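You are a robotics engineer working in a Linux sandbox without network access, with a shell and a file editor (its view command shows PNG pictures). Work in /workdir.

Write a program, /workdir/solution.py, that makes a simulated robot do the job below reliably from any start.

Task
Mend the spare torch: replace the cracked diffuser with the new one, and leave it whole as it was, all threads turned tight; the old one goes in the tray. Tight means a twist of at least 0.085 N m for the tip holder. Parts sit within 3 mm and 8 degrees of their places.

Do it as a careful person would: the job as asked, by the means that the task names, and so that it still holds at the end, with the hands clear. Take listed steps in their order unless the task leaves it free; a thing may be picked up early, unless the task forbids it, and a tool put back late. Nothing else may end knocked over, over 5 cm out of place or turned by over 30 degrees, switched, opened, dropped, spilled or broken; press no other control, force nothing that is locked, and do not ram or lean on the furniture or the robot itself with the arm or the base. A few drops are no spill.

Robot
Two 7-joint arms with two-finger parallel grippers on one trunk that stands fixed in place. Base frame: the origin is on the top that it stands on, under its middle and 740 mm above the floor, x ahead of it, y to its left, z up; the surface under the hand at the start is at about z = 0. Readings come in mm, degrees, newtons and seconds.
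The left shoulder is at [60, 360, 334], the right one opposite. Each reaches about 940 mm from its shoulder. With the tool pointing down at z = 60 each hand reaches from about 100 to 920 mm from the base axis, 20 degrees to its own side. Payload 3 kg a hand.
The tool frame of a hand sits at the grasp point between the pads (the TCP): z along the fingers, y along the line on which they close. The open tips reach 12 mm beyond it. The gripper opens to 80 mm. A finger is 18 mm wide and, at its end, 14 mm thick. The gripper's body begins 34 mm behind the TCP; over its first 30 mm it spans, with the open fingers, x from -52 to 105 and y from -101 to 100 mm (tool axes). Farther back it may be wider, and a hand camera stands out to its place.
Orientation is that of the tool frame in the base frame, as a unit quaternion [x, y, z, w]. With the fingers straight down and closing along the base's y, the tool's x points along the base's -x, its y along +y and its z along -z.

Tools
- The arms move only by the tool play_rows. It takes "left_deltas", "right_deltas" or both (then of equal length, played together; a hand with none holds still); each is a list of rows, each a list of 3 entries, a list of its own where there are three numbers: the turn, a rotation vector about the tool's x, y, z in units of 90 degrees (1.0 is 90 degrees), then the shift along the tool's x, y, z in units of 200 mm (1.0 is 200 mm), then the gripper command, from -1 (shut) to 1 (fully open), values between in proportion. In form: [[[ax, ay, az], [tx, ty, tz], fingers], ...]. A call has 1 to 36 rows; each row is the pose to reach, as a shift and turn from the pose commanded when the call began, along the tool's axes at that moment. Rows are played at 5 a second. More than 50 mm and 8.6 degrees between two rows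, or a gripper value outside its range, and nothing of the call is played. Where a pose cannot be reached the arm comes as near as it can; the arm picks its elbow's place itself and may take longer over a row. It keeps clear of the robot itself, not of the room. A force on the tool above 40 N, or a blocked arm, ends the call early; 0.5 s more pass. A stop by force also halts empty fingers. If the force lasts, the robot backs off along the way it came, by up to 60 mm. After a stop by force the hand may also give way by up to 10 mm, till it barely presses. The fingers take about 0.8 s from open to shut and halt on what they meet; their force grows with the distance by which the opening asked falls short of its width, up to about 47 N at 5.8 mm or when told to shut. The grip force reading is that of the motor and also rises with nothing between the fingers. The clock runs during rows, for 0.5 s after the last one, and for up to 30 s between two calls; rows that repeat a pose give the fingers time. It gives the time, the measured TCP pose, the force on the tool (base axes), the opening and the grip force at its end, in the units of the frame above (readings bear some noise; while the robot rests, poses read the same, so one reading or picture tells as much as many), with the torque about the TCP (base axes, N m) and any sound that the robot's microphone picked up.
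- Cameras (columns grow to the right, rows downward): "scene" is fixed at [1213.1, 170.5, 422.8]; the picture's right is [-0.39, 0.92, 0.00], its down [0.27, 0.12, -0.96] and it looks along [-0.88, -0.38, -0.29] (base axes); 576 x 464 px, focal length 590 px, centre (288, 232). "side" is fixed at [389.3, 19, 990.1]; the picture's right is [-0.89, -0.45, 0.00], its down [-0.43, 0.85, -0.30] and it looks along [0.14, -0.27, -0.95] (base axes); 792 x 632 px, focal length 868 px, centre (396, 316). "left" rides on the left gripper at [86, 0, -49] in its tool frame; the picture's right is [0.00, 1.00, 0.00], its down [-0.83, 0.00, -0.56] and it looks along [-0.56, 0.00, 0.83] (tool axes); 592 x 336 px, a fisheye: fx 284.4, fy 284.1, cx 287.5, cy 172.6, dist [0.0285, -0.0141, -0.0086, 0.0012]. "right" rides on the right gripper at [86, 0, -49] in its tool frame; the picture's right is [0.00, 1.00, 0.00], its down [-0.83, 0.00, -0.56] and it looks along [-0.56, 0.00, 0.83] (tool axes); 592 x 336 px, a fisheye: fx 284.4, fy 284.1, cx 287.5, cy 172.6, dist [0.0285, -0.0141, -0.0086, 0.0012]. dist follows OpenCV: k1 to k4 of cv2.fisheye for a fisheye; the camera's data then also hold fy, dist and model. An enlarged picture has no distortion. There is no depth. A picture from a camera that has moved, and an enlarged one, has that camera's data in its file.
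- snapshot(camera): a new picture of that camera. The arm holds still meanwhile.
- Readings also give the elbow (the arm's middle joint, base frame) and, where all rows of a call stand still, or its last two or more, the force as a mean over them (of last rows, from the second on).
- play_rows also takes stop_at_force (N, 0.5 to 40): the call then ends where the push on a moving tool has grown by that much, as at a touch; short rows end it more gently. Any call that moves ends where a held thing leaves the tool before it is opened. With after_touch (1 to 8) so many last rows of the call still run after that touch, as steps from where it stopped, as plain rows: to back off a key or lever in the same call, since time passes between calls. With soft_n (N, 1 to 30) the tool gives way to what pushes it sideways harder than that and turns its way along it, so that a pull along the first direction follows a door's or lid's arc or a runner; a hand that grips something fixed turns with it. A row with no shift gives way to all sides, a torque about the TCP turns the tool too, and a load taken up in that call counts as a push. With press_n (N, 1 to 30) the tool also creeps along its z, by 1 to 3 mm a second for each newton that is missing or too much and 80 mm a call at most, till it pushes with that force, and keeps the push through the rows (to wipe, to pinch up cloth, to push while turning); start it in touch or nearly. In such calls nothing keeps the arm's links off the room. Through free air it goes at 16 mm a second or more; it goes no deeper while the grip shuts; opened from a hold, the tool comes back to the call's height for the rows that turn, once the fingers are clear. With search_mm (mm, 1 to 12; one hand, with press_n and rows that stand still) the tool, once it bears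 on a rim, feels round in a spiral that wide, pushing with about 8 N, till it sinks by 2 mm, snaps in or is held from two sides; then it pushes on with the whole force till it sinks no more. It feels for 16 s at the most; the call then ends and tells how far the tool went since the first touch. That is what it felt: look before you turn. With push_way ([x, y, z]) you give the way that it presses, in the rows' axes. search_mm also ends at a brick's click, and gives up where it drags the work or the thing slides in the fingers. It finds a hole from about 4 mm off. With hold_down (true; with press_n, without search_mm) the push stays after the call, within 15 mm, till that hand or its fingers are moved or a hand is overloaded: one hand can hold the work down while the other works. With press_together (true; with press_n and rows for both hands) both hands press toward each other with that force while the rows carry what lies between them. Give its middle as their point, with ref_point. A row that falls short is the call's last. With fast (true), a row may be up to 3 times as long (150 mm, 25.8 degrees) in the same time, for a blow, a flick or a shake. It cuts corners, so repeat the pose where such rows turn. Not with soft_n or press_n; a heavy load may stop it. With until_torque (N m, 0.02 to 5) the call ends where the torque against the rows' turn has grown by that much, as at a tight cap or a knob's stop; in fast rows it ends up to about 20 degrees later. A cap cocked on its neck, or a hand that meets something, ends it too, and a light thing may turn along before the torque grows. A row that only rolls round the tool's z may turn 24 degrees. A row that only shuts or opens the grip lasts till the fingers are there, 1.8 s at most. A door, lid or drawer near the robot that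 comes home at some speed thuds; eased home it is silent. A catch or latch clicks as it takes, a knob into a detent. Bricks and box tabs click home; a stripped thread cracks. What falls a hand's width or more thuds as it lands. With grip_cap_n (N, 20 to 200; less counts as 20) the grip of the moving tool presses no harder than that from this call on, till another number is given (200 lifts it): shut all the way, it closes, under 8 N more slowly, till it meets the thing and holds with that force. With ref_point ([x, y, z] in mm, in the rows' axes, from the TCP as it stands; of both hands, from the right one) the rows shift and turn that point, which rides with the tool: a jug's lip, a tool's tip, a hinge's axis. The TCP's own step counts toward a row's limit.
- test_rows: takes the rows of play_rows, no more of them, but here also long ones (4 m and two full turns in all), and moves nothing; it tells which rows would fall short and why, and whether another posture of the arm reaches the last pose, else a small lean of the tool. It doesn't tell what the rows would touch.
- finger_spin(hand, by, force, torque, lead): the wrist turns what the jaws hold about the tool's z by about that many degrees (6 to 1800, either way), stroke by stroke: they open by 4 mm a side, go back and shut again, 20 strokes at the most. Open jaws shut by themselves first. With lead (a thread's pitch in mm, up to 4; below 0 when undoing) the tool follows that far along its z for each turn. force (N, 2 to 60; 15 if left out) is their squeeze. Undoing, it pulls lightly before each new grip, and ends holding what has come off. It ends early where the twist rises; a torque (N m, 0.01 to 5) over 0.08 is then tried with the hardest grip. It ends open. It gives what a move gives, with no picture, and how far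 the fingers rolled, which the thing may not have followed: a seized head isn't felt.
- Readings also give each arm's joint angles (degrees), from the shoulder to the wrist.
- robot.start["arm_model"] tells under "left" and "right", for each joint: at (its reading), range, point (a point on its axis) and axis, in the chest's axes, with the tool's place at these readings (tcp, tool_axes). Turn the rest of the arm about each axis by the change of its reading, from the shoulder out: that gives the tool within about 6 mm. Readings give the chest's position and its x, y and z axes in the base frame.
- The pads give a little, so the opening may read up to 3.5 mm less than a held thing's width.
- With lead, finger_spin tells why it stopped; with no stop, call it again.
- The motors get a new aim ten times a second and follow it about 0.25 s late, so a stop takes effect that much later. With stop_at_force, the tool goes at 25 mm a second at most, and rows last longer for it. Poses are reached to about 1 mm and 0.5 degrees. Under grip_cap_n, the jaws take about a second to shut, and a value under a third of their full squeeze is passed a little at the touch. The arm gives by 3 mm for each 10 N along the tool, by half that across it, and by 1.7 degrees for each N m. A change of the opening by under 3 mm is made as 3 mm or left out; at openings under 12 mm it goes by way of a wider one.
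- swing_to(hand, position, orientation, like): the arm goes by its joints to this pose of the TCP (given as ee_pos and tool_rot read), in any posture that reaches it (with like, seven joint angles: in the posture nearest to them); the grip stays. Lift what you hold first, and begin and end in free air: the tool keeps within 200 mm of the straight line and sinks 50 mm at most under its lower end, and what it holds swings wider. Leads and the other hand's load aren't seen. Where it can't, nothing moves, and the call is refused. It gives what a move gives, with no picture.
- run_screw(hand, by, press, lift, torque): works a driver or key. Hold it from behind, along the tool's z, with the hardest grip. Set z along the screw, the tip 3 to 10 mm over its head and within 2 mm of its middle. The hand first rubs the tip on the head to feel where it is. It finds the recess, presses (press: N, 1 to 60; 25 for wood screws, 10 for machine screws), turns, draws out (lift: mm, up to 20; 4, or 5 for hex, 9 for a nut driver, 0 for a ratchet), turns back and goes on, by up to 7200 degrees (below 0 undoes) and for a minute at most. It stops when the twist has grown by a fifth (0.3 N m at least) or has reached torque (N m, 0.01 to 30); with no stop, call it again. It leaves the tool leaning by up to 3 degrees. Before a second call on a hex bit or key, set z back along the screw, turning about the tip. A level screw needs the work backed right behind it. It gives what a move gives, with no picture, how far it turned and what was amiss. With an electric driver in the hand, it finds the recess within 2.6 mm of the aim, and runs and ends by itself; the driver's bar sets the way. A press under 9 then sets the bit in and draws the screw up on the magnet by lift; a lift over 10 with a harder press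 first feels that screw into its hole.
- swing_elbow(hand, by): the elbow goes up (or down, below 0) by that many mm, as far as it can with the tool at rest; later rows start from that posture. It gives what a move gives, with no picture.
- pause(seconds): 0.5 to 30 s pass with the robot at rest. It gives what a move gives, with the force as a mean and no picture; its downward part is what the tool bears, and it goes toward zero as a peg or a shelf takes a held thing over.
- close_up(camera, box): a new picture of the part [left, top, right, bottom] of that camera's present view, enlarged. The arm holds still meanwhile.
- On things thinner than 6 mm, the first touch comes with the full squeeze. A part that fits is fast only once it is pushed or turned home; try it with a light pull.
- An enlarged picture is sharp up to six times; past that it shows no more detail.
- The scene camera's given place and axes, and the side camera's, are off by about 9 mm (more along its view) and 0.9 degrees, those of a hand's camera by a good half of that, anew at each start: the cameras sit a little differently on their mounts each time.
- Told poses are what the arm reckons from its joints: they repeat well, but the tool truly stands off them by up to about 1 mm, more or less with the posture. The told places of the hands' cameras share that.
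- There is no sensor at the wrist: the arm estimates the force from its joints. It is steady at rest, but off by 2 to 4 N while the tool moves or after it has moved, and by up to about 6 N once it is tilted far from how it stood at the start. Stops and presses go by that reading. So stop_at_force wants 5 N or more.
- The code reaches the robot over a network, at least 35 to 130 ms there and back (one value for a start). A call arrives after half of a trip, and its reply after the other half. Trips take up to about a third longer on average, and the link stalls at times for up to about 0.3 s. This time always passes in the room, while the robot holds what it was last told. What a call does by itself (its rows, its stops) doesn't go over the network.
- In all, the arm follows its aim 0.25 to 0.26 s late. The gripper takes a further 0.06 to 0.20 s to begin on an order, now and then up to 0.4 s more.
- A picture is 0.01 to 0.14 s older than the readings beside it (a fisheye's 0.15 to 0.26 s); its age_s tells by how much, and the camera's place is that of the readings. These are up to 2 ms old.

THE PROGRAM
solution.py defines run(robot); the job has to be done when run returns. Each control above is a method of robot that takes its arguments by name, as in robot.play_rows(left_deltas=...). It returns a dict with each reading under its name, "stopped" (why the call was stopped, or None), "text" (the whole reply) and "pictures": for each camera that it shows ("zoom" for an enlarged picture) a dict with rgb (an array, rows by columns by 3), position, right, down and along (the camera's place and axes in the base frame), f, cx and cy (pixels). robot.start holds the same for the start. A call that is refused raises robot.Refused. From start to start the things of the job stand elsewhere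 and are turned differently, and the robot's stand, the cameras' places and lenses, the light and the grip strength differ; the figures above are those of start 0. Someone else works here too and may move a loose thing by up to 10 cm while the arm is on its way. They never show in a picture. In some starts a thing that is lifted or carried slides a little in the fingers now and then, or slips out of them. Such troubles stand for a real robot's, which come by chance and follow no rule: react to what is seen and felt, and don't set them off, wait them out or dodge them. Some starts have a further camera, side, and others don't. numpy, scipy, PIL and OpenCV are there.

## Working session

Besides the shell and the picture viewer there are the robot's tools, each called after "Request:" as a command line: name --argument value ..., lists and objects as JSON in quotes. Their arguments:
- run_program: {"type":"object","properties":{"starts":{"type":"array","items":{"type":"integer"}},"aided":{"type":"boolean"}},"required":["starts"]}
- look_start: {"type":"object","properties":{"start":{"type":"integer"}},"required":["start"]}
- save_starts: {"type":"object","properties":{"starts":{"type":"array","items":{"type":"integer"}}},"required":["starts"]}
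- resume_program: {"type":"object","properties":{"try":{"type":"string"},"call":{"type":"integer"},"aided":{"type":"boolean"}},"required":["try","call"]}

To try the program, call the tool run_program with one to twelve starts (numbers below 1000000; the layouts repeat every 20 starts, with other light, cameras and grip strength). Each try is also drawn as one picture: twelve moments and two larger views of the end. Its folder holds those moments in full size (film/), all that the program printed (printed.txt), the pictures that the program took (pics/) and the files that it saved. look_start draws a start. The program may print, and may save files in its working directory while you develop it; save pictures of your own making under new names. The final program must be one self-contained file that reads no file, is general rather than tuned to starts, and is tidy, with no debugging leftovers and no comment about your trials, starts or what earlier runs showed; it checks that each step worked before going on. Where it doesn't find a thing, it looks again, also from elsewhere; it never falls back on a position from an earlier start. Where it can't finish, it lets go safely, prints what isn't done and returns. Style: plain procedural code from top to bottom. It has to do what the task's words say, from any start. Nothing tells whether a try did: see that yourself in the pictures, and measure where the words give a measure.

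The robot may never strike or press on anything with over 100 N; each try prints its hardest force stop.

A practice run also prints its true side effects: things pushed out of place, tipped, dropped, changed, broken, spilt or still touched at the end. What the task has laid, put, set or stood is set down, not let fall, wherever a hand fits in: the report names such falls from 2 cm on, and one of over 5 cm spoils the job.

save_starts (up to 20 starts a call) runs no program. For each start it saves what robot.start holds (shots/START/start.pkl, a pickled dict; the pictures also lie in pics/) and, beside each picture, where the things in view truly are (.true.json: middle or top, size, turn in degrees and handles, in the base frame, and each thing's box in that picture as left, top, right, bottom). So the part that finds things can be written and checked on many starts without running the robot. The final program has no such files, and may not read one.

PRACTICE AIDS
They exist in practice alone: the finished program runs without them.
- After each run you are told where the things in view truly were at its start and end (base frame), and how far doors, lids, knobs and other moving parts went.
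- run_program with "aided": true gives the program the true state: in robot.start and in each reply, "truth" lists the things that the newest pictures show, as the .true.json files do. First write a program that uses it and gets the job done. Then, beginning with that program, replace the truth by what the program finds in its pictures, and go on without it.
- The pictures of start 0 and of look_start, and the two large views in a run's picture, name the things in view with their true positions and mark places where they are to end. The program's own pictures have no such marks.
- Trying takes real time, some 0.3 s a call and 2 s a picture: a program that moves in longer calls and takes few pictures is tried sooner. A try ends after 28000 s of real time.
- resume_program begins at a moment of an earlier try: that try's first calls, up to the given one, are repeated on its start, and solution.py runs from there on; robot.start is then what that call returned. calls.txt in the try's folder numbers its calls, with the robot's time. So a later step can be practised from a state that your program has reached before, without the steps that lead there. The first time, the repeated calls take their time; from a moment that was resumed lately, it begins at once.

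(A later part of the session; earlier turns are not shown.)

Request:
run_program --starts '[0,4,5,6,7,8,9,10]'

```text
start 0: the program ran to its end; ended at 612 s after 238 calls; force stops 0; side effects: none; picture: runs/015_start0/film.png
truly, at the start (base frame, mm): diffuser middle [311.0, -105.0, 12.0], turned 180.0 degrees; tip holder middle [425.0, -190.0, 116.0], turned -180.0 degrees; gas nozzle middle [425.0, -190.0, 96.0], turned -180.0 degrees; scrap tray top [655.0, -140.0, 4.0], turned -180.0 degrees; leaflet middle [535.0, -474.0, 133.0], turned -178.0 degrees; tray middle [655.0, -140.0, 12.0], turned -180.0 degrees
truly, at the end (base frame, mm): diffuser middle [425.0, -189.0, 84.0], turned 179.0 degrees; tip holder middle [425.0, -190.0, 116.0], turned 156.0 degrees; gas nozzle middle [424.0, -190.0, 96.0], turned -178.0 degrees; cracked diffuser middle [655.0, -140.0, 16.0], turned -180.0 degrees; scrap tray top [655.0, -140.0, 4.0], turned 180.0 degrees; leaflet middle [535.0, -474.0, 133.0], turned -178.0 degrees; tray middle [655.0, -140.0, 12.0], turned 180.0 degrees
The torch is mended.

start 4: the program ran to its end; ended at 584 s after 225 calls; force stops 0; side effects: none; picture: runs/015_start4/film.png
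truly, at the start (base frame, mm): diffuser middle [435.0, -167.0, 12.0], turned -71.0 degrees; tip holder middle [425.0, -90.0, 116.0], turned -180.0 degrees; gas nozzle middle [425.0, -90.0, 96.0], turned -180.0 degrees; scrap tray top [655.0, -40.0, 4.0], turned -180.0 degrees; leaflet middle [522.0, -354.0, 133.0], turned 163.0 degrees; tray middle [655.0, -40.0, 12.0], turned -180.0 degrees; ladybird middle [799.0, 7.0, 10.0], turned -100.0 degrees
truly, at the end (base frame, mm): diffuser middle [425.0, -89.0, 84.0], turned -42.0 degrees; tip holder middle [425.0, -90.0, 116.0], turned 155.0 degrees; gas nozzle middle [424.0, -89.0, 96.0], turned -179.0 degrees; cracked diffuser middle [654.0, -39.0, 16.0], turned -180.0 degrees; scrap tray top [655.0, -40.0, 4.0], turned -180.0 degrees; leaflet middle [522.0, -354.0, 133.0], turned 163.0 degrees; tray middle [655.0, -40.0, 12.0], turned -180.0 degrees
The torch is mended.

start 5: the program ran to its end; ended at 577 s after 225 calls; force stops 0; side effects: none; picture: runs/015_start5/film.png
truly, at the start (base frame, mm): diffuser middle [394.0, 12.0, 12.0], turned -121.0 degrees; tip holder middle [425.0, -90.0, 116.0], turned -180.0 degrees; gas nozzle middle [425.0, -90.0, 96.0], turned -180.0 degrees; scrap tray top [655.0, -40.0, 4.0], turned -180.0 degrees; leaflet middle [358.0, -260.0, 133.0], turned 177.0 degrees; tray middle [655.0, -40.0, 12.0], turned -180.0 degrees; ladybird middle [799.0, 7.0, 10.0], turned -100.0 degrees
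truly, at the end (base frame, mm): diffuser middle [426.0, -89.0, 84.0], turned -121.0 degrees; tip holder middle [425.0, -90.0, 116.0], turned 154.0 degrees; gas nozzle middle [424.0, -90.0, 96.0], turned -179.0 degrees; cracked diffuser middle [655.0, -39.0, 16.0], turned 180.0 degrees; scrap tray top [655.0, -40.0, 4.0], turned -180.0 degrees; leaflet middle [358.0, -260.0, 133.0], turned 177.0 degrees; tray middle [655.0, -40.0, 12.0], turned -180.0 degrees
The torch is mended.

start 6: the program ran to its end; ended at 574 s after 223 calls; force stops 0; side effects: none; picture: runs/015_start6/film.png
truly, at the start (base frame, mm): diffuser middle [392.0, 81.0, 12.0], turned -175.0 degrees; tip holder middle [425.0, -90.0, 116.0], turned -180.0 degrees; gas nozzle middle [425.0, -90.0, 96.0], turned -180.0 degrees; scrap tray top [655.0, -40.0, 4.0], turned -180.0 degrees; leaflet middle [387.0, -353.0, 133.0], turned 177.0 degrees
truly, at the end (base frame, mm): diffuser middle [425.0, -90.0, 84.0], turned -176.0 degrees; tip holder middle [425.0, -90.0, 116.0], turned 155.0 degrees; gas nozzle middle [425.0, -91.0, 97.0], turned -176.0 degrees; cracked diffuser middle [655.0, -38.0, 16.0], turned 180.0 degrees; scrap tray top [655.0, -40.0, 4.0], turned -180.0 degrees; leaflet middle [387.0, -353.0, 133.0], turned 177.0 degrees; tray middle [655.0, -40.0, 12.0], turned -180.0 degrees
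The torch is mended.

start 7: the program ran to its end; ended at 586 s after 223 calls; force stops 0; side effects: none; picture: runs/015_start7/film.png
truly, at the start (base frame, mm): diffuser middle [365.0, -138.0, 12.0], turned 124.0 degrees; tip holder middle [425.0, -90.0, 116.0], turned -180.0 degrees; gas nozzle middle [425.0, -90.0, 96.0], turned -180.0 degrees; scrap tray top [655.0, -40.0, 4.0], turned -180.0 degrees; leaflet middle [579.0, -413.0, 133.0], turned 180.0 degrees; tray middle [655.0, -40.0, 12.0], turned -180.0 degrees; wax tin middle [800.0, -180.0, 10.0], turned -180.0 degrees
truly, at the end (base frame, mm): diffuser middle [426.0, -90.0, 84.0], turned -147.0 degrees; tip holder middle [425.0, -90.0, 116.0], turned 153.0 degrees; gas nozzle middle [425.0, -91.0, 96.0], turned 180.0 degrees; cracked diffuser middle [655.0, -40.0, 16.0], turned -180.0 degrees; scrap tray top [655.0, -40.0, 4.0], turned -180.0 degrees; tray middle [655.0, -40.0, 12.0], turned -180.0 degrees; leaflet middle [579.0, -413.0, 133.0], turned 180.0 degrees
The torch is mended.

start 8: the program ran to its end; ended at 1900 s after 640 calls; force stops 1, the hardest at 45 N; side effects: gas nozzle is still touched; picture: runs/015_start8/film.png
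truly, at the start (base frame, mm): diffuser middle [436.0, 35.0, 12.0], turned 149.0 degrees; tip holder middle [425.0, -40.0, 116.0], turned -180.0 degrees; gas nozzle middle [425.0, -40.0, 96.0], turned -180.0 degrees; scrap tray top [655.0, 10.0, 4.0], turned -180.0 degrees; leaflet middle [483.0, -330.0, 133.0], turned 168.0 degrees; tray middle [655.0, 10.0, 12.0], turned -180.0 degrees; wax tin middle [800.0, -130.0, 10.0], turned 180.0 degrees; ladybird middle [799.0, 56.0, 10.0], turned -100.0 degrees; mouse middle [802.0, -39.0, 11.0], turned -95.0 degrees; candleholder middle [890.0, -130.0, 10.0], turned -170.0 degrees
truly, at the end (base frame, mm): diffuser middle [425.0, -39.0, 84.0], turned 151.0 degrees; tip holder middle [425.0, -40.0, 116.0], turned 159.0 degrees; gas nozzle middle [323.0, -108.0, 72.0], turned -105.0 degrees; cracked diffuser middle [654.0, 12.0, 16.0], turned -180.0 degrees; scrap tray top [655.0, 10.0, 4.0], turned -180.0 degrees; leaflet middle [483.0, -330.0, 133.0], turned 168.0 degrees; tray middle [655.0, 10.0, 12.0], turned -180.0 degrees
Setback: the gas nozzle slipped out of the fingers.
Setback: the gas nozzle did not go onto the torch.
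Setback: the hand did not get where it was sent.
Setback: the gas nozzle did not go onto the torch.
Setback: the gas nozzle did not go onto the torch.
Setback: the gas nozzle did not go onto the torch.
Setback: the gas nozzle did not go onto the torch.
Setback: the gas nozzle did not go onto the torch.
Setback: the gas nozzle did not go onto the torch.
Setback: the gas nozzle did not go onto the torch.
Setback: the gas nozzle did not go onto the torch.
Setback: the gas nozzle did not go onto the torch.
Setback: the gas nozzle did not go onto the torch.
Setback: the gas nozzle did not go onto the torch.
Setback: the gas nozzle did not go onto the torch.
Stopped: the gas nozzle could not be put on.
Setback: something is in the way of setting the part down.
Setback: something is in the way of setting the part down.
Setback: something is in the way of setting the part down.
Not done: snap the gas nozzle on.

start 9: the program ran to its end; ended at 575 s after 224 calls; force stops 0; side effects: none; picture: runs/015_start9/film.png
truly, at the start (base frame, mm): diffuser middle [474.0, 109.0, 12.0], turned -81.0 degrees; tip holder middle [475.0, -40.0, 116.0], turned -180.0 degrees; gas nozzle middle [475.0, -40.0, 96.0], turned -180.0 degrees; scrap tray top [705.0, 10.0, 4.0], turned -180.0 degrees; leaflet middle [418.0, -243.0, 133.0], turned -167.0 degrees; tray middle [705.0, 10.0, 12.0], turned -180.0 degrees
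truly, at the end (base frame, mm): diffuser middle [475.0, -40.0, 84.0], turned -71.0 degrees; tip holder middle [475.0, -40.0, 116.0], turned 155.0 degrees; gas nozzle middle [475.0, -41.0, 96.0], turned 180.0 degrees; cracked diffuser middle [706.0, 11.0, 16.0], turned -180.0 degrees; scrap tray top [705.0, 10.0, 4.0], turned -180.0 degrees; leaflet middle [418.0, -243.0, 133.0], turned -167.0 degrees; tray middle [705.0, 10.0, 12.0], turned -180.0 degrees
The torch is mended.

start 10: the program ran to its end; ended at 611 s after 226 calls; force stops 1, the hardest at 40 N; side effects: none; picture: runs/015_start10/film.png
truly, at the start (base frame, mm): diffuser middle [423.0, 55.0, 12.0], turned 114.0 degrees; tip holder middle [475.0, -40.0, 116.0], turned -180.0 degrees; gas nozzle middle [475.0, -40.0, 96.0], turned -180.0 degrees; scrap tray top [705.0, 10.0, 4.0], turned -180.0 degrees; leaflet middle [584.0, -229.0, 133.0], turned -179.0 degrees; tray middle [705.0, 10.0, 12.0], turned -180.0 degrees
truly, at the end (base frame, mm): diffuser middle [475.0, -40.0, 84.0], turned 113.0 degrees; tip holder middle [475.0, -40.0, 116.0], turned 155.0 degrees; gas nozzle middle [475.0, -40.0, 96.0], turned -165.0 degrees; cracked diffuser middle [704.0, 11.0, 16.0], turned 180.0 degrees; scrap tray top [705.0, 10.0, 4.0], turned -180.0 degrees; leaflet middle [584.0, -229.0, 133.0], turned -179.0 degrees; tray middle [705.0, 10.0, 12.0], turned -180.0 degrees
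The torch is mended.
```

```bash
cd /workdir; grep TEST runs/015_start0/log.txt | cut -c1-900; echo; for s in 0 4 5 6 7 9 10; do echo "== $s"; awk '/> push_home/{f=1} /> release/{f=0} f' runs/015_start$s/log.txt | sed 's/ q=\[[^]]*\]//' | cut -c1-200; done
```

```text
TEST {'stopped': None, 'text': 'every row is in reach', 'every row is in reach': ''}
TEST {'stopped': None, 'text': 'left hand would fall short: row 2, 3, 4, 5 (row 2: the arm is stretched; short by 71.0 mm and 0.0 degrees; no clear posture reaches the last pose from here)', 'left hand would fall short': 'row 2, 3, 4, 5 (row 2: the arm is stretched; short by 71.0 mm and 0.0 degrees; no clear posture reaches the last pose from here)'}
TEST {'stopped': None, 'text': 'every row is in reach', 'every row is in reach': ''}

== 0
> push_home [] t=585.9 call=215
  #216 play_rows t=588.9 p=[423.3, -189.4, 113.0] yaw=-89.2 z=[ 1.46 -0.8 ] F=[-1.1, 4.0, 3.0] Tz=-0.17 o=24.6 g=47.6   
  #217 play_rows t=589.7 p=[423.3, -189.5, 112.9] yaw=-89.2 z=[ 1.63 -0.8 ] F=[-1.2, 3.3, 6.9] Tz=-0.16 o=24.6 g=47.3   
  #218 play_rows t=590.5 p=[423.5, -190.0, 112.1] yaw=-89.3 z=[ 1.63 -0.96] F=[-0.9, 3.5, 9.1] Tz=-0.13 o=24.6 g=46.5   
  #219 play_rows t=591.2 p=[423.7, -190.2, 112.0] yaw=-89.3 z=[ 1.63 -0.96] F=[-1.3, 4.1, 13.7] Tz=-0.14 o=24.6 g=47.2   
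  #220 play_rows t=592.0 p=[423.9, -190.4, 112.0] yaw=-89.3 z=[ 1.55 -1.04] F=[-1.4, 4.8, 15.9] Tz=-0.15 o=24.6 g=47.0   
  #221 play_rows t=592.9 p=[424.2, -190.5, 111.8] yaw=-89.2 z=[ 1.55 -1.2 ] F=[-2.2, 6.6, 19.7] Tz=-0.12 o=24.6 g=46.9   
  #222 play_rows t=593.6 p=[424.4, -190.7, 111.7] yaw=-89.2 z=[ 1.55 -1.37] F=[-2.8, 7.1, 23.5] Tz=-0.1 o=24.6 g=46.9   
  #223 play_rows t=594.4 p=[424.5, -191.2, 110.7] yaw=-89.2 z=[ 1.47 -1.45] F=[-3.6, 6.6, 25.1] Tz=-0.12 o=24.6 g=47.1   
  #224 play_rows t=595.2 p=[424.6, -191.3, 110.6] yaw=-89.2 z=[ 1.47 -1.45] F=[-4.5, 8.9, 29.2] Tz=-0.07 o=24.6 g=46.6   
  #225 play_rows t=596.0 p=[424.5, -191.8, 109.2] yaw=-89.2 z=[ 1.47 -1.45] F=[-4.1, 8.8, 30.6] Tz=-0.02 o=24.8 g=46.9   
  #226 play_rows t=597.0 p=[424.0, -190.7, 109.3] yaw=-89.3 z=[ 1.79 -1.45] F=[2.8, -2.9, 0.1] Tz=-0.05 o=24.6 g=46.8   
== 4
> push_home [] t=562.7 call=209
  #210 play_rows t=565.9 p=[422.8, -88.4, 114.6] yaw=-91.3 z=[ 1.05 -0.42] F=[-0.8, 0.7, 2.4] Tz=-0.05 o=24.6 g=49.7   
  #211 play_rows t=566.7 p=[423.0, -88.8, 114.5] yaw=-91.3 z=[ 1.05 -0.58] F=[-1.6, 1.5, 6.6] Tz=-0.02 o=24.6 g=50.0   
  #212 play_rows t=567.5 p=[423.3, -89.1, 112.8] yaw=-91.3 z=[ 1.21 -0.58] F=[-2.8, 1.6, 7.6] Tz=0.07 o=24.5 g=49.6   ['heard: snap']
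  #213 play_rows t=568.5 p=[423.2, -89.0, 112.8] yaw=-91.3 z=[ 1.29 -0.66] F=[-0.5, -1.4, 1.8] Tz=0.07 o=24.5 g=49.9   
== 5
> push_home [] t=555.6 call=208
  #209 play_rows t=558.6 p=[423.5, -88.6, 115.8] yaw=-90.6 z=[ 1.21 -0.41] F=[-0.8, 1.6, 5.2] Tz=0.04 o=24.8 g=37.7   
  #210 play_rows t=559.4 p=[423.6, -88.8, 115.8] yaw=-90.6 z=[ 1.21 -0.41] F=[-1.3, 1.8, 7.1] Tz=0.05 o=24.8 g=38.2   
  #211 play_rows t=560.1 p=[423.8, -89.2, 114.5] yaw=-90.6 z=[ 1.21 -0.41] F=[-0.7, 0.8, 9.2] Tz=0.1 o=24.8 g=38.0   
  #212 play_rows t=560.9 p=[424.0, -89.7, 112.7] yaw=-90.6 z=[ 1.29 -0.49] F=[0.4, 0.5, 8.6] Tz=0.04 o=24.8 g=38.3   ['heard: snap']
  #213 play_rows t=561.9 p=[423.9, -89.5, 112.7] yaw=-90.6 z=[ 1.37 -0.74] F=[2.1, -2.2, 2.6] Tz=0.02 o=24.8 g=38.0   
== 6
> push_home [] t=551.1 call=206
  #207 play_rows t=555.8 p=[425.4, -89.7, 117.6] yaw=-90.1 z=[0. 0.] F=[-0.8, -0.4, 3.3] Tz=0.12 o=24.6 g=40.0   
  #208 play_rows t=556.6 p=[425.5, -89.9, 117.6] yaw=-90.0 z=[-0.16  0.  ] F=[-1.6, 0.5, 7.7] Tz=0.17 o=24.6 g=39.6   
  #209 play_rows t=557.4 p=[425.4, -90.6, 117.1] yaw=-90.1 z=[-0.16  0.  ] F=[-0.2, 1.0, 12.1] Tz=0.11 o=24.6 g=39.9   
  #210 play_rows t=558.2 p=[425.4, -90.5, 113.6] yaw=-90.1 z=[-0.   -0.16] F=[-0.5, -0.2, 11.0] Tz=0.05 o=24.6 g=40.2   ['heard: snap']
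  #211 play_rows t=559.2 p=[425.3, -90.3, 113.4] yaw=-90.1 z=[ 0.16 -0.32] F=[1.6, -3.1, 3.3] Tz=0.05 o=24.6 g=40.0   
== 7
> push_home [] t=562.7 call=205
  #206 play_rows t=565.9 p=[425.2, -89.9, 118.0] yaw=-90.0 z=[ 0.   -0.49] F=[-2.1, 1.3, 2.4] Tz=0.14 o=24.6 g=41.3   
  #207 play_rows t=566.7 p=[425.3, -90.1, 117.9] yaw=-90.0 z=[-0.16 -0.32] F=[-3.0, 2.2, 7.2] Tz=0.16 o=24.6 g=40.9   
  #208 play_rows t=567.7 p=[425.3, -90.5, 117.4] yaw=-90.0 z=[-0.16 -0.32] F=[-3.4, 2.6, 10.1] Tz=0.14 o=24.6 g=41.3   
  #209 play_rows t=568.5 p=[425.5, -90.8, 116.6] yaw=-90.0 z=[-0.08 -0.41] F=[-3.6, 3.8, 13.2] Tz=0.07 o=24.6 g=40.7   
  #210 play_rows t=569.3 p=[425.5, -90.6, 113.3] yaw=-90.0 z=[-0.08 -0.57] F=[-3.5, 0.4, 9.0] Tz=0.11 o=24.6 g=41.1   ['heard: snap']
  #211 play_rows t=570.4 p=[425.4, -90.5, 113.3] yaw=-90.0 z=[ 0.   -0.65] F=[-1.0, -3.1, 0.1] Tz=0.1 o=24.6 g=40.7   
== 9
> push_home [] t=550.8 call=205
  #206 play_rows t=555.2 p=[474.0, -40.6, 118.3] yaw=-89.8 z=[0.08 0.08] F=[0.2, -0.4, 3.6] Tz=0.15 o=24.8 g=38.1   
  #207 play_rows t=555.9 p=[474.1, -40.7, 117.9] yaw=-89.8 z=[-0.    0.16] F=[-0.6, 0.6, 7.8] Tz=0.13 o=24.8 g=38.0   
  #208 play_rows t=556.7 p=[474.4, -41.1, 117.1] yaw=-89.8 z=[-0.    0.16] F=[-2.0, 1.6, 11.5] Tz=0.06 o=24.8 g=38.1   
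  #209 play_rows t=557.4 p=[474.5, -41.4, 116.8] yaw=-89.8 z=[-0.    0.16] F=[-2.9, 3.5, 14.2] Tz=0.04 o=24.8 g=37.9   
  #210 play_rows t=558.2 p=[474.3, -41.7, 116.1] yaw=-89.8 z=[0.16 0.  ] F=[-1.9, 2.5, 15.9] Tz=0.01 o=24.8 g=38.4   
  #211 play_rows t=559.0 p=[474.4, -41.4, 112.6] yaw=-89.8 z=[ 0.08 -0.08] F=[-1.3, 2.2, 11.8] Tz=0.16 o=24.8 g=38.1   ['heard: snap']
  #212 play_rows t=559.9 p=[474.3, -41.3, 112.6] yaw=-89.8 z=[ 0.16 -0.16] F=[2.7, -2.8, -0.3] Tz=0.14 o=24.8 g=37.5   
== 10
> push_home [] t=585.8 call=206
  #207 play_rows t=589.2 p=[475.3, -39.8, 113.6] yaw=-90.3 z=[-0.81  0.16] F=[-3.0, 1.6, 3.9] Tz=-0.21 o=24.0 g=38.1   
  #208 play_rows t=590.0 p=[475.5, -40.1, 112.8] yaw=-90.3 z=[-0.81  0.16] F=[-3.7, 2.2, 7.2] Tz=-0.19 o=24.0 g=38.1   
  #209 play_rows t=590.8 p=[475.5, -40.2, 112.3] yaw=-90.3 z=[-0.81  0.16] F=[-4.2, 3.1, 10.4] Tz=-0.2 o=24.0 g=38.0   
  #210 play_rows t=591.7 p=[475.6, -40.2, 112.3] yaw=-90.3 z=[-0.81  0.16] F=[-5.5, 4.4, 13.9] Tz=-0.18 o=24.0 g=38.2   
  #211 play_rows t=592.5 p=[475.6, -40.3, 112.3] yaw=-90.3 z=[-0.65  0.16] F=[-7.2, 5.8, 18.5] Tz=-0.19 o=24.0 g=37.8   
  #212 play_rows t=593.4 p=[475.6, -40.5, 112.3] yaw=-90.3 z=[-0.73  0.08] F=[-8.5, 7.0, 23.1] Tz=-0.2 o=24.0 g=37.7   
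  #213 play_rows t=594.2 p=[475.7, -40.6, 112.0] yaw=-90.4 z=[-0.65  0.  ] F=[-7.9, 7.5, 26.6] Tz=-0.2 o=24.0 g=38.0   
  #214 play_rows t=595.3 p=[475.7, -40.6, 111.4] yaw=-90.4 z=[-0.65 -0.16] F=[-1.3, 0.2, -0.3] Tz=-0.16 o=24.0 g=38.1  stopped in row 1 (left hand): the force on the tool passed its limit at 40 N (the
```

```bash
cd /workdir && grep -n '^>' runs/015_start8/log.txt | head -70; awk '/put_on \[.nozzle/{f=1} f' runs/015_start8/log.txt | sed 's/ q=\[[^]]*\]//' | cut -c1-240 | head -110
```

```text
7:> calibrate_camera [] t=6.2 call=4
21:> survey [] t=38.3 call=22
28:> locate ['new'] t=48.2 call=30
33:> take_off ['nozzle'] t=54.7 call=34
34:> locate ['nozzle'] t=54.7 call=34
39:> pick_up ['nozzle'] t=59.3 call=38
45:> look_in_hand [] t=72.7 call=43
48:> set_down [] t=72.7 call=45
51:> look_in_hand [] t=79.4 call=47
55:> release [] t=85.7 call=50
59:> locate ['nozzle'] t=89.7 call=53
64:> take_off ['holder'] t=93.1 call=57
65:> locate ['holder'] t=93.1 call=57
70:> pick_up ['holder'] t=98.3 call=61
78:> look_in_hand [] t=230.7 call=68
81:> set_down [] t=230.7 call=70
85:> look_in_hand [] t=242.3 call=73
89:> look_in_hand [] t=246.0 call=76
93:> release [] t=251.6 call=79
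97:> locate ['holder'] t=255.7 call=82
102:> take_off ['old'] t=259.4 call=86
103:> locate ['old'] t=259.4 call=86
109:> pick_up ['old'] t=264.6 call=90
115:> look_in_hand [] t=277.3 call=95
121:> set_down [] t=282.7 call=101
124:> look_in_hand [] t=287.0 call=103
128:> release [] t=292.7 call=106
132:> locate ['old'] t=296.2 call=109
137:> put_on ['new'] t=299.4 call=113
138:> locate ['new'] t=299.4 call=113
142:> pick_up ['new'] t=304.2 call=116
149:> look_in_hand [] t=317.4 call=123
153:> insert [] t=317.4 call=125
156:> look_in_hand [] t=323.7 call=127
163:> look_in_hand [] t=335.0 call=132
167:> release [] t=335.0 call=134
171:> locate ['new'] t=341.1 call=137
177:> put_on ['holder'] t=343.5 call=141
178:> locate ['holder'] t=343.5 call=141
183:> pick_up ['holder'] t=349.2 call=145
190:> look_in_hand [] t=363.5 call=152
193:> insert [] t=363.5 call=154
196:> look_in_hand [] t=369.5 call=156
202:> look_in_hand [] t=380.7 call=161
205:> screw_down [] t=380.7 call=163
210:> locate ['holder'] t=491.1 call=167
215:> tighten [] t=493.7 call=171
228:> locate ['holder'] t=511.1 call=182
233:> put_on ['nozzle'] t=514.3 call=186
234:> locate ['nozzle'] t=514.3 call=186
239:> pick_up ['nozzle'] t=518.9 call=190
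246:> look_in_hand [] t=533.4 call=197
249:> insert [] t=533.4 call=199
251:> recover [] t=537.8 call=200
254:> locate ['nozzle'] t=542.5 call=203
262:> pick_up ['nozzle'] t=560.7 call=210
270:> look_in_hand [] t=580.0 call=218
274:> insert [] t=580.0 call=220
278:> look_in_hand [] t=592.6 call=223
285:> look_in_hand [] t=598.8 call=228
292:> look_in_hand [] t=605.5 call=233
305:> look_in_hand [] t=687.1 call=244
309:> recover [] t=687.1 call=246
311:> insert [] t=694.2 call=248
315:> look_in_hand [] t=696.8 call=251
322:> look_in_hand [] t=703.3 call=256
335:> look_in_hand [] t=785.2 call=267
339:> recover [] t=785.2 call=269
341:> look_in_hand [] t=792.7 call=271
345:> insert [] t=792.7 call=273
> put_on ['nozzle'] t=514.3 call=186
> locate ['nozzle'] t=514.3 call=186
  #187 play_rows t=517.3 p=[425.2, -40.0, 164.5] yaw=-90.1 z=[-0.08 -0.08] F=[-0.3, -0.1, 0.0] Tz=-0.1 o=43.4 g=0.1   
  #188 play_rows t=518.9 p=[317.5, -49.7, 165.2] yaw=-90.1 z=[-0.   -0.16] F=[-0.7, -0.5, 0.1] Tz=-0.11 o=43.4 g=0.0   
   fit043 nozzle (18, 18, 0, 0, 0, 0) -> [317.89 -49.85   0.  ] ax [0. 0.] spin 0.0 match 0.84 (1.0s)
< locate nozzle [317.89 -49.85   0.  ] [0. 0. 1.]
> pick_up ['nozzle'] t=518.9 call=190
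  #191 play_rows t=523.3 p=[317.9, -49.8, 165.0] yaw=-120.2 z=[-0.06  0.1 ] F=[-0.3, 0.1, -0.5] Tz=-0.1 o=43.4 g=0.1   
  #192 play_rows t=524.7 p=[317.7, -50.3, 111.7] yaw=-120.2 z=[-0.06  0.1 ] F=[-0.9, -0.2, 1.6] Tz=-0.12 o=43.4 g=0.1   
   fit044 nozzle (6, 6, 0, 0, 0, 0) -> [317.91 -50.13   0.  ] ax [0. 0.] spin 0.0 match 0.86 (0.8s)
  #195 play_rows t=530.2 p=[318.7, -49.3, 59.4] yaw=-120.2 z=[-0.06  0.1 ] F=[-1.6, -1.6, 1.2] Tz=-0.11 o=43.4 g=0.0 {'stop_at_force': 7}  
  #196 play_rows t=531.6 p=[318.3, -49.5, 59.4] yaw=-120.1 z=[0.45 0.13] F=[-1.4, -1.5, 1.2] Tz=-0.05 o=24.7 g=40.0 {'grip_cap_n': 200}  
  #197 play_rows t=533.4 p=[318.5, -49.2, 87.3] yaw=-120.1 z=[-0.1  -0.06] F=[-2.0, -1.1, -0.9] Tz=-0.14 o=24.7 g=39.8   
> look_in_hand [] t=533.4 call=197
   fit045 nozzle (0, 1.5, 27, 0, 0, 0) -> [317.57 -49.76  27.68] ax [0.55 0.22] spin 60.0 match 0.89 (1.1s)
< in hand [-0.77 -0.34 59.52] lean 0.3 moved 0.5
> insert [] t=533.4 call=199
  #200 play_rows t=537.8 p=[318.3, -49.0, 223.9] yaw=-120.1 z=[-0.1  -0.06] F=[-0.4, 0.5, -0.4] Tz=-0.16 o=0.0 g=27.6  stopped in row 8 (left hand): the held thing left the tool; the commanded pose is now the measured one ['heard: thud']
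> recover [] t=537.8 call=200
  #202 play_rows t=540.7 p=[318.2, -49.0, 223.6] yaw=-120.1 z=[-0.1  -0.06] F=[0.0, 0.5, -0.7] Tz=-0.15 o=32.0 g=0.1   
  #203 play_rows t=542.5 p=[318.1, -48.7, 259.6] yaw=-120.1 z=[-0.1  -0.06] F=[-1.0, 0.4, 0.8] Tz=0.0 o=32.0 g=0.0   
> locate ['nozzle'] t=542.5 call=203
  #204 play_rows t=544.5 p=[318.4, -49.3, 260.0] yaw=-89.9 z=[-0.08 -0.08] F=[-0.3, 0.2, 0.1] Tz=-0.05 o=43.0 g=0.2   
  #205 play_rows t=546.3 p=[318.5, -49.1, 164.9] yaw=-90.0 z=[-0.08 -0.08] F=[-0.4, -0.6, 0.6] Tz=-0.09 o=43.0 g=0.1   
   fit046 nozzle (18, 18, 0, 0, 0, 0) -> [325.69 -30.02   0.  ] ax [0. 0.] spin 0.0 match 0.13 (1.2s)
   fit047 nozzle (0, 15, 15, 180, 0, 0) -> [352.49   0.96  10.34] ax [-33.72 -46.29] spin 54.0 match 0.47 (8.2s)
  #208 play_rows t=560.7 p=[327.3, -33.0, 165.0] yaw=-0.2 z=[0.34 0.23] F=[0.2, 0.1, 0.3] Tz=-0.07 o=43.0 g=0.0   
   fit048 nozzle (4.5, 3, 3, 0, 16, 0) -> [353.1    3.88  14.05] ax [-32.52 -47.13] spin 48.3 match 0.50 (2.0s)
< locate nozzle [353.1    3.88  14.05] [-0.57 -0.82 -0.04]
> pick_up ['nozzle'] t=560.7 call=210
  test every row is in reach
  #212 play_rows t=570.3 p=[324.7, -37.2, 165.4] yaw=-124.4 z=[20.64 30.24] F=[0.0, -2.6, -1.0] Tz=-0.22 o=43.0 g=0.0   
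  #213 play_rows t=572.1 p=[324.7, -37.7, 66.9] yaw=-124.7 z=[21.04 30.35] F=[-0.2, -1.9, 0.8] Tz=-0.05 o=43.0 g=0.1   
   fit049 nozzle (0, 0, 0, 0, 0, 0) -> [353.69   3.67  13.43] ax [-32.98 -46.82] spin 47.4 match 0.54 (0.2s)
  #216 play_rows t=576.9 p=[324.6, -36.8, 16.4] yaw=-124.7 z=[21.04 30.35] F=[0.5, -0.2, 0.8] Tz=-0.13 o=43.0 g=0.0 {'stop_at_force': 7}  
  #217 play_rows t=578.3 p=[324.7, -36.9, 16.4] yaw=-124.7 z=[21.1  30.26] F=[0.8, -0.5, 0.9] Tz=-0.16 o=24.5 g=40.0 {'grip_cap_n': 200}  
  #218 play_rows t=580.0 p=[325.5, -36.9, 43.5] yaw=-124.6 z=[20.98 30.24] F=[0.1, -1.0, -0.9] Tz=-0.07 o=24.5 g=40.6   
> look_in_hand [] t=580.0 call=218
   fit050 nozzle (0, 1.5, 27, 0, 0, 0) -> [366.34  23.53  41.73] ax [-31.99 -47.5 ] spin 53.9 match 0.49 (1.2s)
   fit051 nozzle (4.5, 0, 27, 0, 32, 0) -> [353.45   4.18  39.86] ax [-32.35 -47.29] spin 2.4 match 0.54 (1.9s)
< in hand [54.74 -0.7  48.23] lean -51.9 moved 23.3
> insert [] t=580.0 call=220
  test every row is in reach
  #222 play_rows t=587.6 p=[326.0, -37.3, 237.2] yaw=-124.6 z=[20.98 30.24] F=[-0.8, -2.4, -0.4] Tz=-0.17 o=24.5 g=40.0   
  #223 play_rows t=592.6 p=[426.3, -35.6, 236.4] yaw=-89.9 z=[  0.07 -45.05] F=[2.1, -0.2, -2.4] Tz=-0.06 o=24.5 g=40.2   
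> look_in_hand [] t=592.6 call=223
   fit052 nozzle (0, 1.5, 27, 0, 0, 0) -> [425.81 -40.45 182.04] ax [0.35 0.03] spin 30.0 match 0.57 (1.0s)
   fit053 nozzle (4.5, 0, 27, 0, 32, 0) -> [425.93 -47.48 162.15] ax [-0.16 10.59] spin 30.2 match 0.62 (1.7s)
< in hand [39.84 -0.28 37.31] lean -51.9 moved 18.5
  test every row is in reach
  #227 play_rows t=597.8 p=[425.2, -35.8, 236.2] yaw=-90.0 z=[ -0.07 -45.09] F=[2.2, -0.4, -2.0] Tz=-0.02 o=24.5 g=39.9   
  #228 play_rows t=598.8 p=[425.5, -34.7, 218.2] yaw=-90.0 z=[ -0.11 -45.16] F=[1.5, -1.8, -1.3] Tz=0.05 o=24.5 g=39.7   
> look_in_hand [] t=598.8 call=228
   fit054 nozzle (0, 1.5, 27, 0, 0, 0) -> [425.35 -38.59 145.09] ax [-0.37  0.03] spin 30.0 match 0.55 (1.0s)
   fit055 nozzle (4.5, 0, 27, 0, 32, 0) -> [424.96 -43.1  144.43] ax [0.03 5.39] spin 30.0 match 0.64 (2.0s)
< in hand [53.09 -0.18 52.04] lean -46.6 moved 19.8
  test every row is in reach
  #232 play_rows t=604.5 p=[425.1, -34.9, 238.6] yaw=-90.0 z=[ -0.04 -45.11] F=[1.6, -0.6, -2.9] Tz=-0.06 o=24.5 g=39.9   
  #233 play_rows t=605.5 p=[425.0, -38.7, 238.6] yaw=-90.1 z=[ -0.06 -41.54] F=[1.2, 0.2, -2.3] Tz=0.08 o=24.5 g=39.6   
> look_in_hand [] t=605.5 call=233
   fit056 nozzle (0, 1.5, 27, 0, 0, 0) -> [425.17 -39.89 164.18] ax [-0.33 -0.05] spin 30.0 match 0.62 (1.1s)
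   fit057 nozzle (4.5, 0, 27, 0, 32, 0) -> [425.22 -42.94 163.5 ] ax [-0.44  4.46] spin 30.0 match 0.61 (1.9s)
< in hand [53.05 -0.06 52.06] lean -46.6 moved 0.1
  #236 play_rows t=611.0 p=[425.1, -38.6, 216.0] yaw=-90.0 z=[  0.04 -41.61] F=[1.2, 0.6, -1.2] Tz=0.1 o=24.5 g=39.8   
  #237 play_rows t=615.4 p=[425.5, -39.0, 183.3] yaw=-90.0 z=[  0.04 -41.61] F=[0.8, -0.7, 0.5] Tz=-0.04 o=24.5 g=40.5 {'stop_at_force': 7} stopped in row 19 (left hand): the force on the tool changed by as much as was asked; the commanded 
  #238 play_rows t=632.5 p=[425.9, -38.3, 181.2] yaw=-89.3 z=[  0.06 -41.66] F=[-4.2, -1.4, 6.6] Tz=0.07 o=24.0 g=40.3 {'press_n': 8, 'search_mm': 4, 'push_way': [0.7261821185628767, -0.0018581077702506943, 0.6874998749927496]}  ['the left 
  #239 play_rows t=633.7 p=[425.3, -38.7, 181.4] yaw=-89.9 z=[  0.03 -41.41] F=[-2.3, -1.2, 1.6] Tz=0.0 o=24.0 g=40.2 {'stop_at_force': 7} stopped in row 3 (left hand): the force on the tool changed by as much as was asked; the commanded po
  #240 play_rows t=650.7 p=[427.4, -39.3, 181.5] yaw=-92.4 z=[ -1.68 -41.33] F=[-5.4, 4.7, 5.3] Tz=-0.05 o=24.0 g=40.0 {'press_n': 8, 'search_mm': 4, 'push_way': [0.7227279494119608, 0.0005555172555049559, 0.6911324059392385]}  ['the left t
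  #241 play_rows t=651.9 p=[427.7, -40.2, 181.4] yaw=-92.6 z=[ -2.01 -41.34] F=[-2.3, 1.4, 1.4] Tz=0.0 o=24.0 g=40.9 {'stop_at_force': 7} stopped in row 3 (left hand): the force on the tool changed by as much as was asked; the commanded pos
  #242 play_rows t=668.8 p=[422.6, -42.5, 179.7] yaw=-92.4 z=[ -0.91 -41.54] F=[-0.1, 2.3, 8.3] Tz=0.03 o=24.0 g=39.6 {'press_n': 8, 'search_mm': 4, 'push_way': [0.722268855857379, 0.003961913604270728, 0.6916010433039157]}  ['the left tool
  #243 play_rows t=670.0 p=[423.7, -42.0, 180.1] yaw=-92.3 z=[ -1.42 -41.81] F=[2.5, 0.5, -0.1] Tz=0.03 o=24.0 g=40.3 {'stop_at_force': 7} stopped in row 3 (left hand): the force on the tool changed by as much as was asked; the commanded po
  #244 play_rows t=687.1 p=[427.8, -41.6, 175.3] yaw=-95.6 z=[ -5.68 -42.41] F=[0.0, 0.8, 3.3] Tz=0.11 o=24.0 g=40.3 {'press_n': 8, 'search_mm': 4, 'push_way': [0.730018785522464, -0.0066693098892144365, 0.6833945369183954]}  ['the left too
> look_in_hand [] t=687.1 call=244
   fit058 nozzle (0, 1.5, 27, 0, 0, 0) -> [425.27 -43.83 118.09] ax [2.33 1.46] spin 24.5 match 0.60 (0.9s)
   fit059 nozzle (4.5, 0, 27, 0, 32, 0) -> [424.32 -48.19 102.52] ax [2.86 8.11] spin 24.8 match 0.52 (2.0s)
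< in hand [40.93  0.   39.81] lean -46.6 moved 17.2
> recover [] t=687.1 call=246
  #248 play_rows t=694.2 p=[426.5, -42.2, 182.5] yaw=-95.1 z=[ -3.93 -42.02] F=[2.1, -0.6, -2.5] Tz=-0.09 o=24.0 g=39.4  stopped in row 5 (left hand): the force on the tool passed its limit at 45 N (the readings are from after the  
> insert [] t=694.2 call=248
  test every row is in reach
  #250 play_rows t=695.8 p=[424.7, -41.4, 218.8] yaw=-95.1 z=[ -3.75 -41.19] F=[0.0, -0.8, -2.5] Tz=0.08 o=24.0 g=39.9   
  #251 play_rows t=696.8 p=[426.1, -38.9, 220.5] yaw=-90.4 z=[ -0.31 -41.66] F=[0.4, -2.1, -1.8] Tz=0.03 o=24.0 g=39.8   
> look_in_hand [] t=696.8 call=251
   fit060 nozzle (0, 1.5, 27, 0, 0, 0) -> [426.91 -39.65 148.19] ax [-0.92  0.1 ] spin 29.6 match 0.59 (1.0s)
   fit061 nozzle (4.5, 0, 27, 0, 32, 0) -> [426.97 -42.35 147.6 ] ax [-0.98  3.89] spin 29.5 match 0.62 (2.0s)
< in hand [52.32  0.67 50.35] lean -46.6 moved 15.5
  test every row is in reach
  #255 play_rows t=702.4 p=[426.2, -39.1, 236.9] yaw=-90.4 z=[ -0.28 -41.68] F=[0.7, -0.7, -3.5] Tz=-0.03 o=24.0 g=40.2   
  #256 play_rows t=703.3 p=[424.2, -39.4, 236.3] yaw=-89.9 z=[  0.11 -41.71] F=[0.2, -1.1, -4.0] Tz=0.06 o=24.0 g=40.7   
> look_in_hand [] t=703.3 call=256
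   fit062 nozzle (0, 1.5, 27, 0, 0, 0) -> [424.82 -39.91 163.58] ax [-0.89  0.09] spin 30.1 match 0.61 (0.9s)
   fit063 nozzle (4.5, 0, 27, 0, 32, 0) -> [424.85 -43.   162.94] ax [-0.88  4.35] spin 30.1 match 0.59 (1.9s)
< in hand [52.41  0.62 50.26] lean -46.6 moved 0.1
  #259 play_rows t=708.8 p=[424.3, -39.5, 214.7] yaw=-89.9 z=[  0.11 -41.61] F=[1.0, 0.0, -1.5] Tz=0.03 o=24.0 g=39.7   
  #260 play_rows t=713.1 p=[424.2, -40.2, 183.9] yaw=-90.0 z=[  0.07 -41.84] F=[2.1, -2.0, -0.8] Tz=-0.08 o=24.0 g=40.4 {'stop_at_force': 7} stopped in row 19 (left hand): the force on the tool changed by as much as was asked; the commanded
  #261 play_rows t=730.1 p=[427.2, -42.4, 180.1] yaw=-91.5 z=[ -1.45 -41.49] F=[-0.6, 4.9, 5.7] Tz=0.02 o=24.0 g=39.8 {'press_n': 8, 'search_mm': 4, 'push_way': [0.7301263779028, -0.001296849694321034, 0.6833109032288359]}  ['the left tool 
  #262 play_rows t=731.2 p=[426.8, -43.6, 180.1] yaw=-91.2 z=[ -1.17 -41.5 ] F=[0.3, 1.4, 0.3] Tz=0.07 o=24.0 g=40.3 {'stop_at_force': 7} stopped in row 3 (left hand): the force on the tool changed by as much as was asked; the commanded pos
  #263 play_rows t=748.4 p=[423.4, -49.9, 176.9] yaw=-95.2 z=[ -3.58 -41.91] F=[0.0, 1.3, 5.8] Tz=0.14 o=24.0 g=40.0 {'press_n': 8, 'search_mm': 4, 'push_way': [0.7244275466341523, 0.008170611824863339, 0.6893025248612036]}  ['the left tool
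  #264 play_rows t=749.5 p=[423.5, -50.2, 176.8] yaw=-95.2 z=[ -3.58 -41.91] F=[1.8, 1.1, -1.7] Tz=0.07 o=24.0 g=40.0 {'stop_at_force': 7} stopped in row 3 (left hand): the force on the tool changed by as much as was asked; the commanded po
  #265 play_rows t=766.7 p=[424.2, -47.4, 174.7] yaw=-97.3 z=[ -5.79 -42.51] F=[2.7, -6.6, 4.0] Tz=0.03 o=24.0 g=40.0 {'press_n': 8, 'search_mm': 4, 'push_way': [0.7341365847606354, -0.005495088239590773, 0.6789795865276285]}  ['the left to
  #266 play_rows t=768.0 p=[424.4, -47.0, 173.4] yaw=-96.8 z=[ -5.28 -42.27] F=[2.1, -3.8, -3.5] Tz=0.04 o=24.0 g=40.1 {'stop_at_force': 7} stopped in row 4 (left hand): the force on the tool changed by as much as was asked; the commanded p
  #267 play_rows t=785.2 p=[426.1, -44.4, 167.9] yaw=-96.5 z=[ -5.46 -41.04] F=[-2.8, 8.6, 6.2] Tz=-0.02 o=24.0 g=40.0 {'press_n': 8, 'search_mm': 4, 'push_way': [0.7434549209085184, 0.005937741796317009, 0.6687596906208302]}  ['the left to
> look_in_hand [] t=785.2 call=267
   fit064 nozzle (0, 1.5, 27, 0, 0, 0) -> [424.42 -44.12  96.65] ax [ 1.48 -0.52] spin 23.4 match 0.57 (1.0s)
   fit065 nozzle (4.5, 0, 27, 0, 32, 0) -> [424.05 -47.76  95.82] ax [1.82 4.52] spin 23.5 match 0.55 (1.9s)
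< in hand [51.87 -0.46 48.59] lean -46.6 moved 2.1
> recover [] t=785.2 call=269
  #271 play_rows t=792.7 p=[426.7, -47.0, 195.3] yaw=-96.5 z=[ -4.77 -41.7 ] F=[1.3, 0.1, -1.8] Tz=0.0 o=24.0 g=40.1   
> look_in_hand [] t=792.7 call=271
   fit066 nozzle (0, 1.5, 27, 0, 0, 0) -> [426.68 -47.16 137.34] ax [0.   0.56] spin 23.4 match 0.53 (1.0s)
```

```bash
cd /workdir && cat tools/mont.py tools/pm.py | head -40; cat tools/off.py; ls runs/015_start8 | sed -n '85,135p' | tr '\n' ' '
```

```text
#!/usr/bin/env python3
import sys
from PIL import Image, ImageDraw
out=sys.argv[1]; cols=int(sys.argv[2]); fs=sys.argv[3:]
ims=[Image.open(f).convert('RGB') for f in fs]
w=max(i.width for i in ims); h=max(i.height for i in ims)
rows=(len(ims)+cols-1)//cols
M=Image.new('RGB',(w*cols,h*rows))
for k,(i,f) in enumerate(zip(ims,fs)):
    M.paste(i,((k%cols)*w,(k//cols)*h))
    ImageDraw.Draw(M).text(((k%cols)*w+3,(k//cols)*h+3),'/'.join(f.split('/')[-3:]),fill=(255,255,0))
M.save(out)
#!/usr/bin/env python3
import sys,pickle
from PIL import Image, ImageDraw
out=sys.argv[1]; cols=int(sys.argv[2]); sz=int(sys.argv[3]); fs=sys.argv[4:]
ims=[Image.fromarray(pickle.load(open(f,'rb'))[0]['rgb']) if f.endswith('pkl') else Image.open(f).convert('RGB') for f in fs]
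ims=[i.resize((sz,int(i.height*sz/i.width)),Image.LANCZOS) for i in ims]
w=sz; h=max(i.height for i in ims)
rows=(len(ims)+cols-1)//cols
M=Image.new('RGB',(w*cols,h*rows))
for k,(i,f) in enumerate(zip(ims,fs)):
    M.paste(i,((k%cols)*w,(k//cols)*h))
    ImageDraw.Draw(M).text(((k%cols)*w+3,(k//cols)*h+3),'/'.join(f.split('/')[1:])[4:-4],fill=(255,255,0))
M.save(out)
import pickle,glob,time,sys
exec(open('/workdir/src/a_head.py').read()+open('/workdir/src/b_fit.py').read()+open('/workdir/src/c_map.py').read())
from PIL import Image, ImageDraw
np.set_printoptions(precision=2,suppress=True,linewidth=200)
def load(run,n): return pickle.load(open(glob.glob(f'/workdir/runs/{run}/d{n:02d}_*')[0],'rb'))
def mkview(pic,r,mount=np.zeros(6),P=None):
    R=Rotation.from_quat(r['left_tool_rot']).as_matrix()
    ax=np.array([pic['right'],pic['down'],pic['along']],float).T
    v=dict(rgb=pic['rgb'],eye=np.array(pic['position'])+R@mount[:3],axes=turn(R@mount[3:])@ax,focal=np.array([pic['f'],pic.get('fy',pic['f'])]),centre=np.array([pic['cx'],pic['cy']]),dist=pic.get('dist') if pic.get('model')=='fisheye' else None,tool=(np.array(r['left_ee_pos']),R))
    if P is not None: v['pixels_per_mm']=pic['f']/np.linalg.norm(P-v['eye'])
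    return v
def draw(v,part,pose,txt=''):
    im=v['rgb'].copy()
    P,N,vis=outline(part,pose[0][None],pose[1][None],v['eye'])
    for u in project(v,P[0][vis[0]]): cv2.circle(im,(int(u[0]*16),int(u[1]*16)),24,(0,255,255),-1,cv2.LINE_AA,4)
    cv2.putText(im,txt,(3,22),0,0.7,(255,255,0),2)
    return im
def mont(ims,cols,sz,out='/tmp/a.png'):
    ims=[cv2.resize(i,(sz,int(i.shape[0]*sz/i.shape[1])),interpolation=cv2.INTER_AREA) for i in ims]
    h=max(i.shape[0] for i in ims); M=np.zeros((h*((len(ims)+cols-1)//cols),sz*cols,3),np.uint8)
    for k,i in enumerate(ims): M[k//cols*h:k//cols*h+i.shape[0],k%cols*sz:k%cols*sz+sz]=i
    Image.fromarray(M).save(out)
I3=np.eye(3)
MA=np.array([[0,1,0],[-.8276,0,-.5613],[-.5613,0,.8276]]).T
def tool(pic):
    R=np.array([pic['right'],pic['down'],pic['along']]).T@MA.T
    return pic['position']-R@[86,0,-49],R
def mouth():
    PARTS['mouth']=dict(length=1.6,radius=10,colour='copper')
    SHAPES['mouth']=round_part([(0,10.17),(1.6,10)],(0,8)); SHAPES['mouth']['fixed']=SHAPES['mouth']['fixed'][:,:80]
def calib(run,ns):
  mouth(); obs=[]
  for n in ns:
    pic,r,W=load(run,n); T=np.array(W['gas nozzle']['centre'][:2]+[136.4])
    v=mkview(pic,r,P=T)
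    pose,q=fit_part('mouth',[v],(T,I3),T,[12,12,12,0,0,0],[1,1,1,1,1,0])
    p,R=tool(pic); obs.append((pic['position'],R,R.T@(pose[0]+1.6*pose[1][:,2]-pic['position']),R.T@pose[1][:,2]))
  def pts(x): return np.array([p+R@(x[:3]+turn(x[3:6])@c) for p,R,c,a in obs])
  def axs(x): return np.array([R@turn(x[3:6])@a for p,R,c,a in obs])
  res=lambda x: np.r_[(pts(x)-[*x[6:8],138]).ravel(),57.3*axs(x)[:,:2].ravel()]
  x=least_squares(res,np.r_[np.zeros(6),T[:2]]).x
  return x,np.sqrt(np.mean((pts(x)-[*x[6:8],138])**2))
f042_holder.pkl f043_nozzle.jpg f043_nozzle.pkl f044_nozzle.jpg f044_nozzle.pkl f045_nozzle.jpg f045_nozzle.pkl f046_nozzle.jpg f046_nozzle.pkl f047_nozzle.jpg f047_nozzle.pkl f048_nozzle.jpg f048_nozzle.pkl f049_nozzle.jpg f049_nozzle.pkl f050_nozzle.jpg f050_nozzle.pkl f051_nozzle.jpg f051_nozzle.pkl f052_nozzle.jpg f052_nozzle.pkl f053_nozzle.jpg f053_nozzle.pkl f054_nozzle.jpg f054_nozzle.pkl f055_nozzle.jpg f055_nozzle.pkl f056_nozzle.jpg f056_nozzle.pkl f057_nozzle.jpg f057_nozzle.pkl f058_nozzle.jpg f058_nozzle.pkl f059_nozzle.jpg f059_nozzle.pkl f060_nozzle.jpg f060_nozzle.pkl f061_nozzle.jpg f061_nozzle.pkl f062_nozzle.jpg f062_nozzle.pkl f063_nozzle.jpg f063_nozzle.pkl f064_nozzle.jpg f064_nozzle.pkl f065_nozzle.jpg f065_nozzle.pkl f066_nozzle.jpg f066_nozzle.pkl f067_nozzle.jpg f067_nozzle.pkl 
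```

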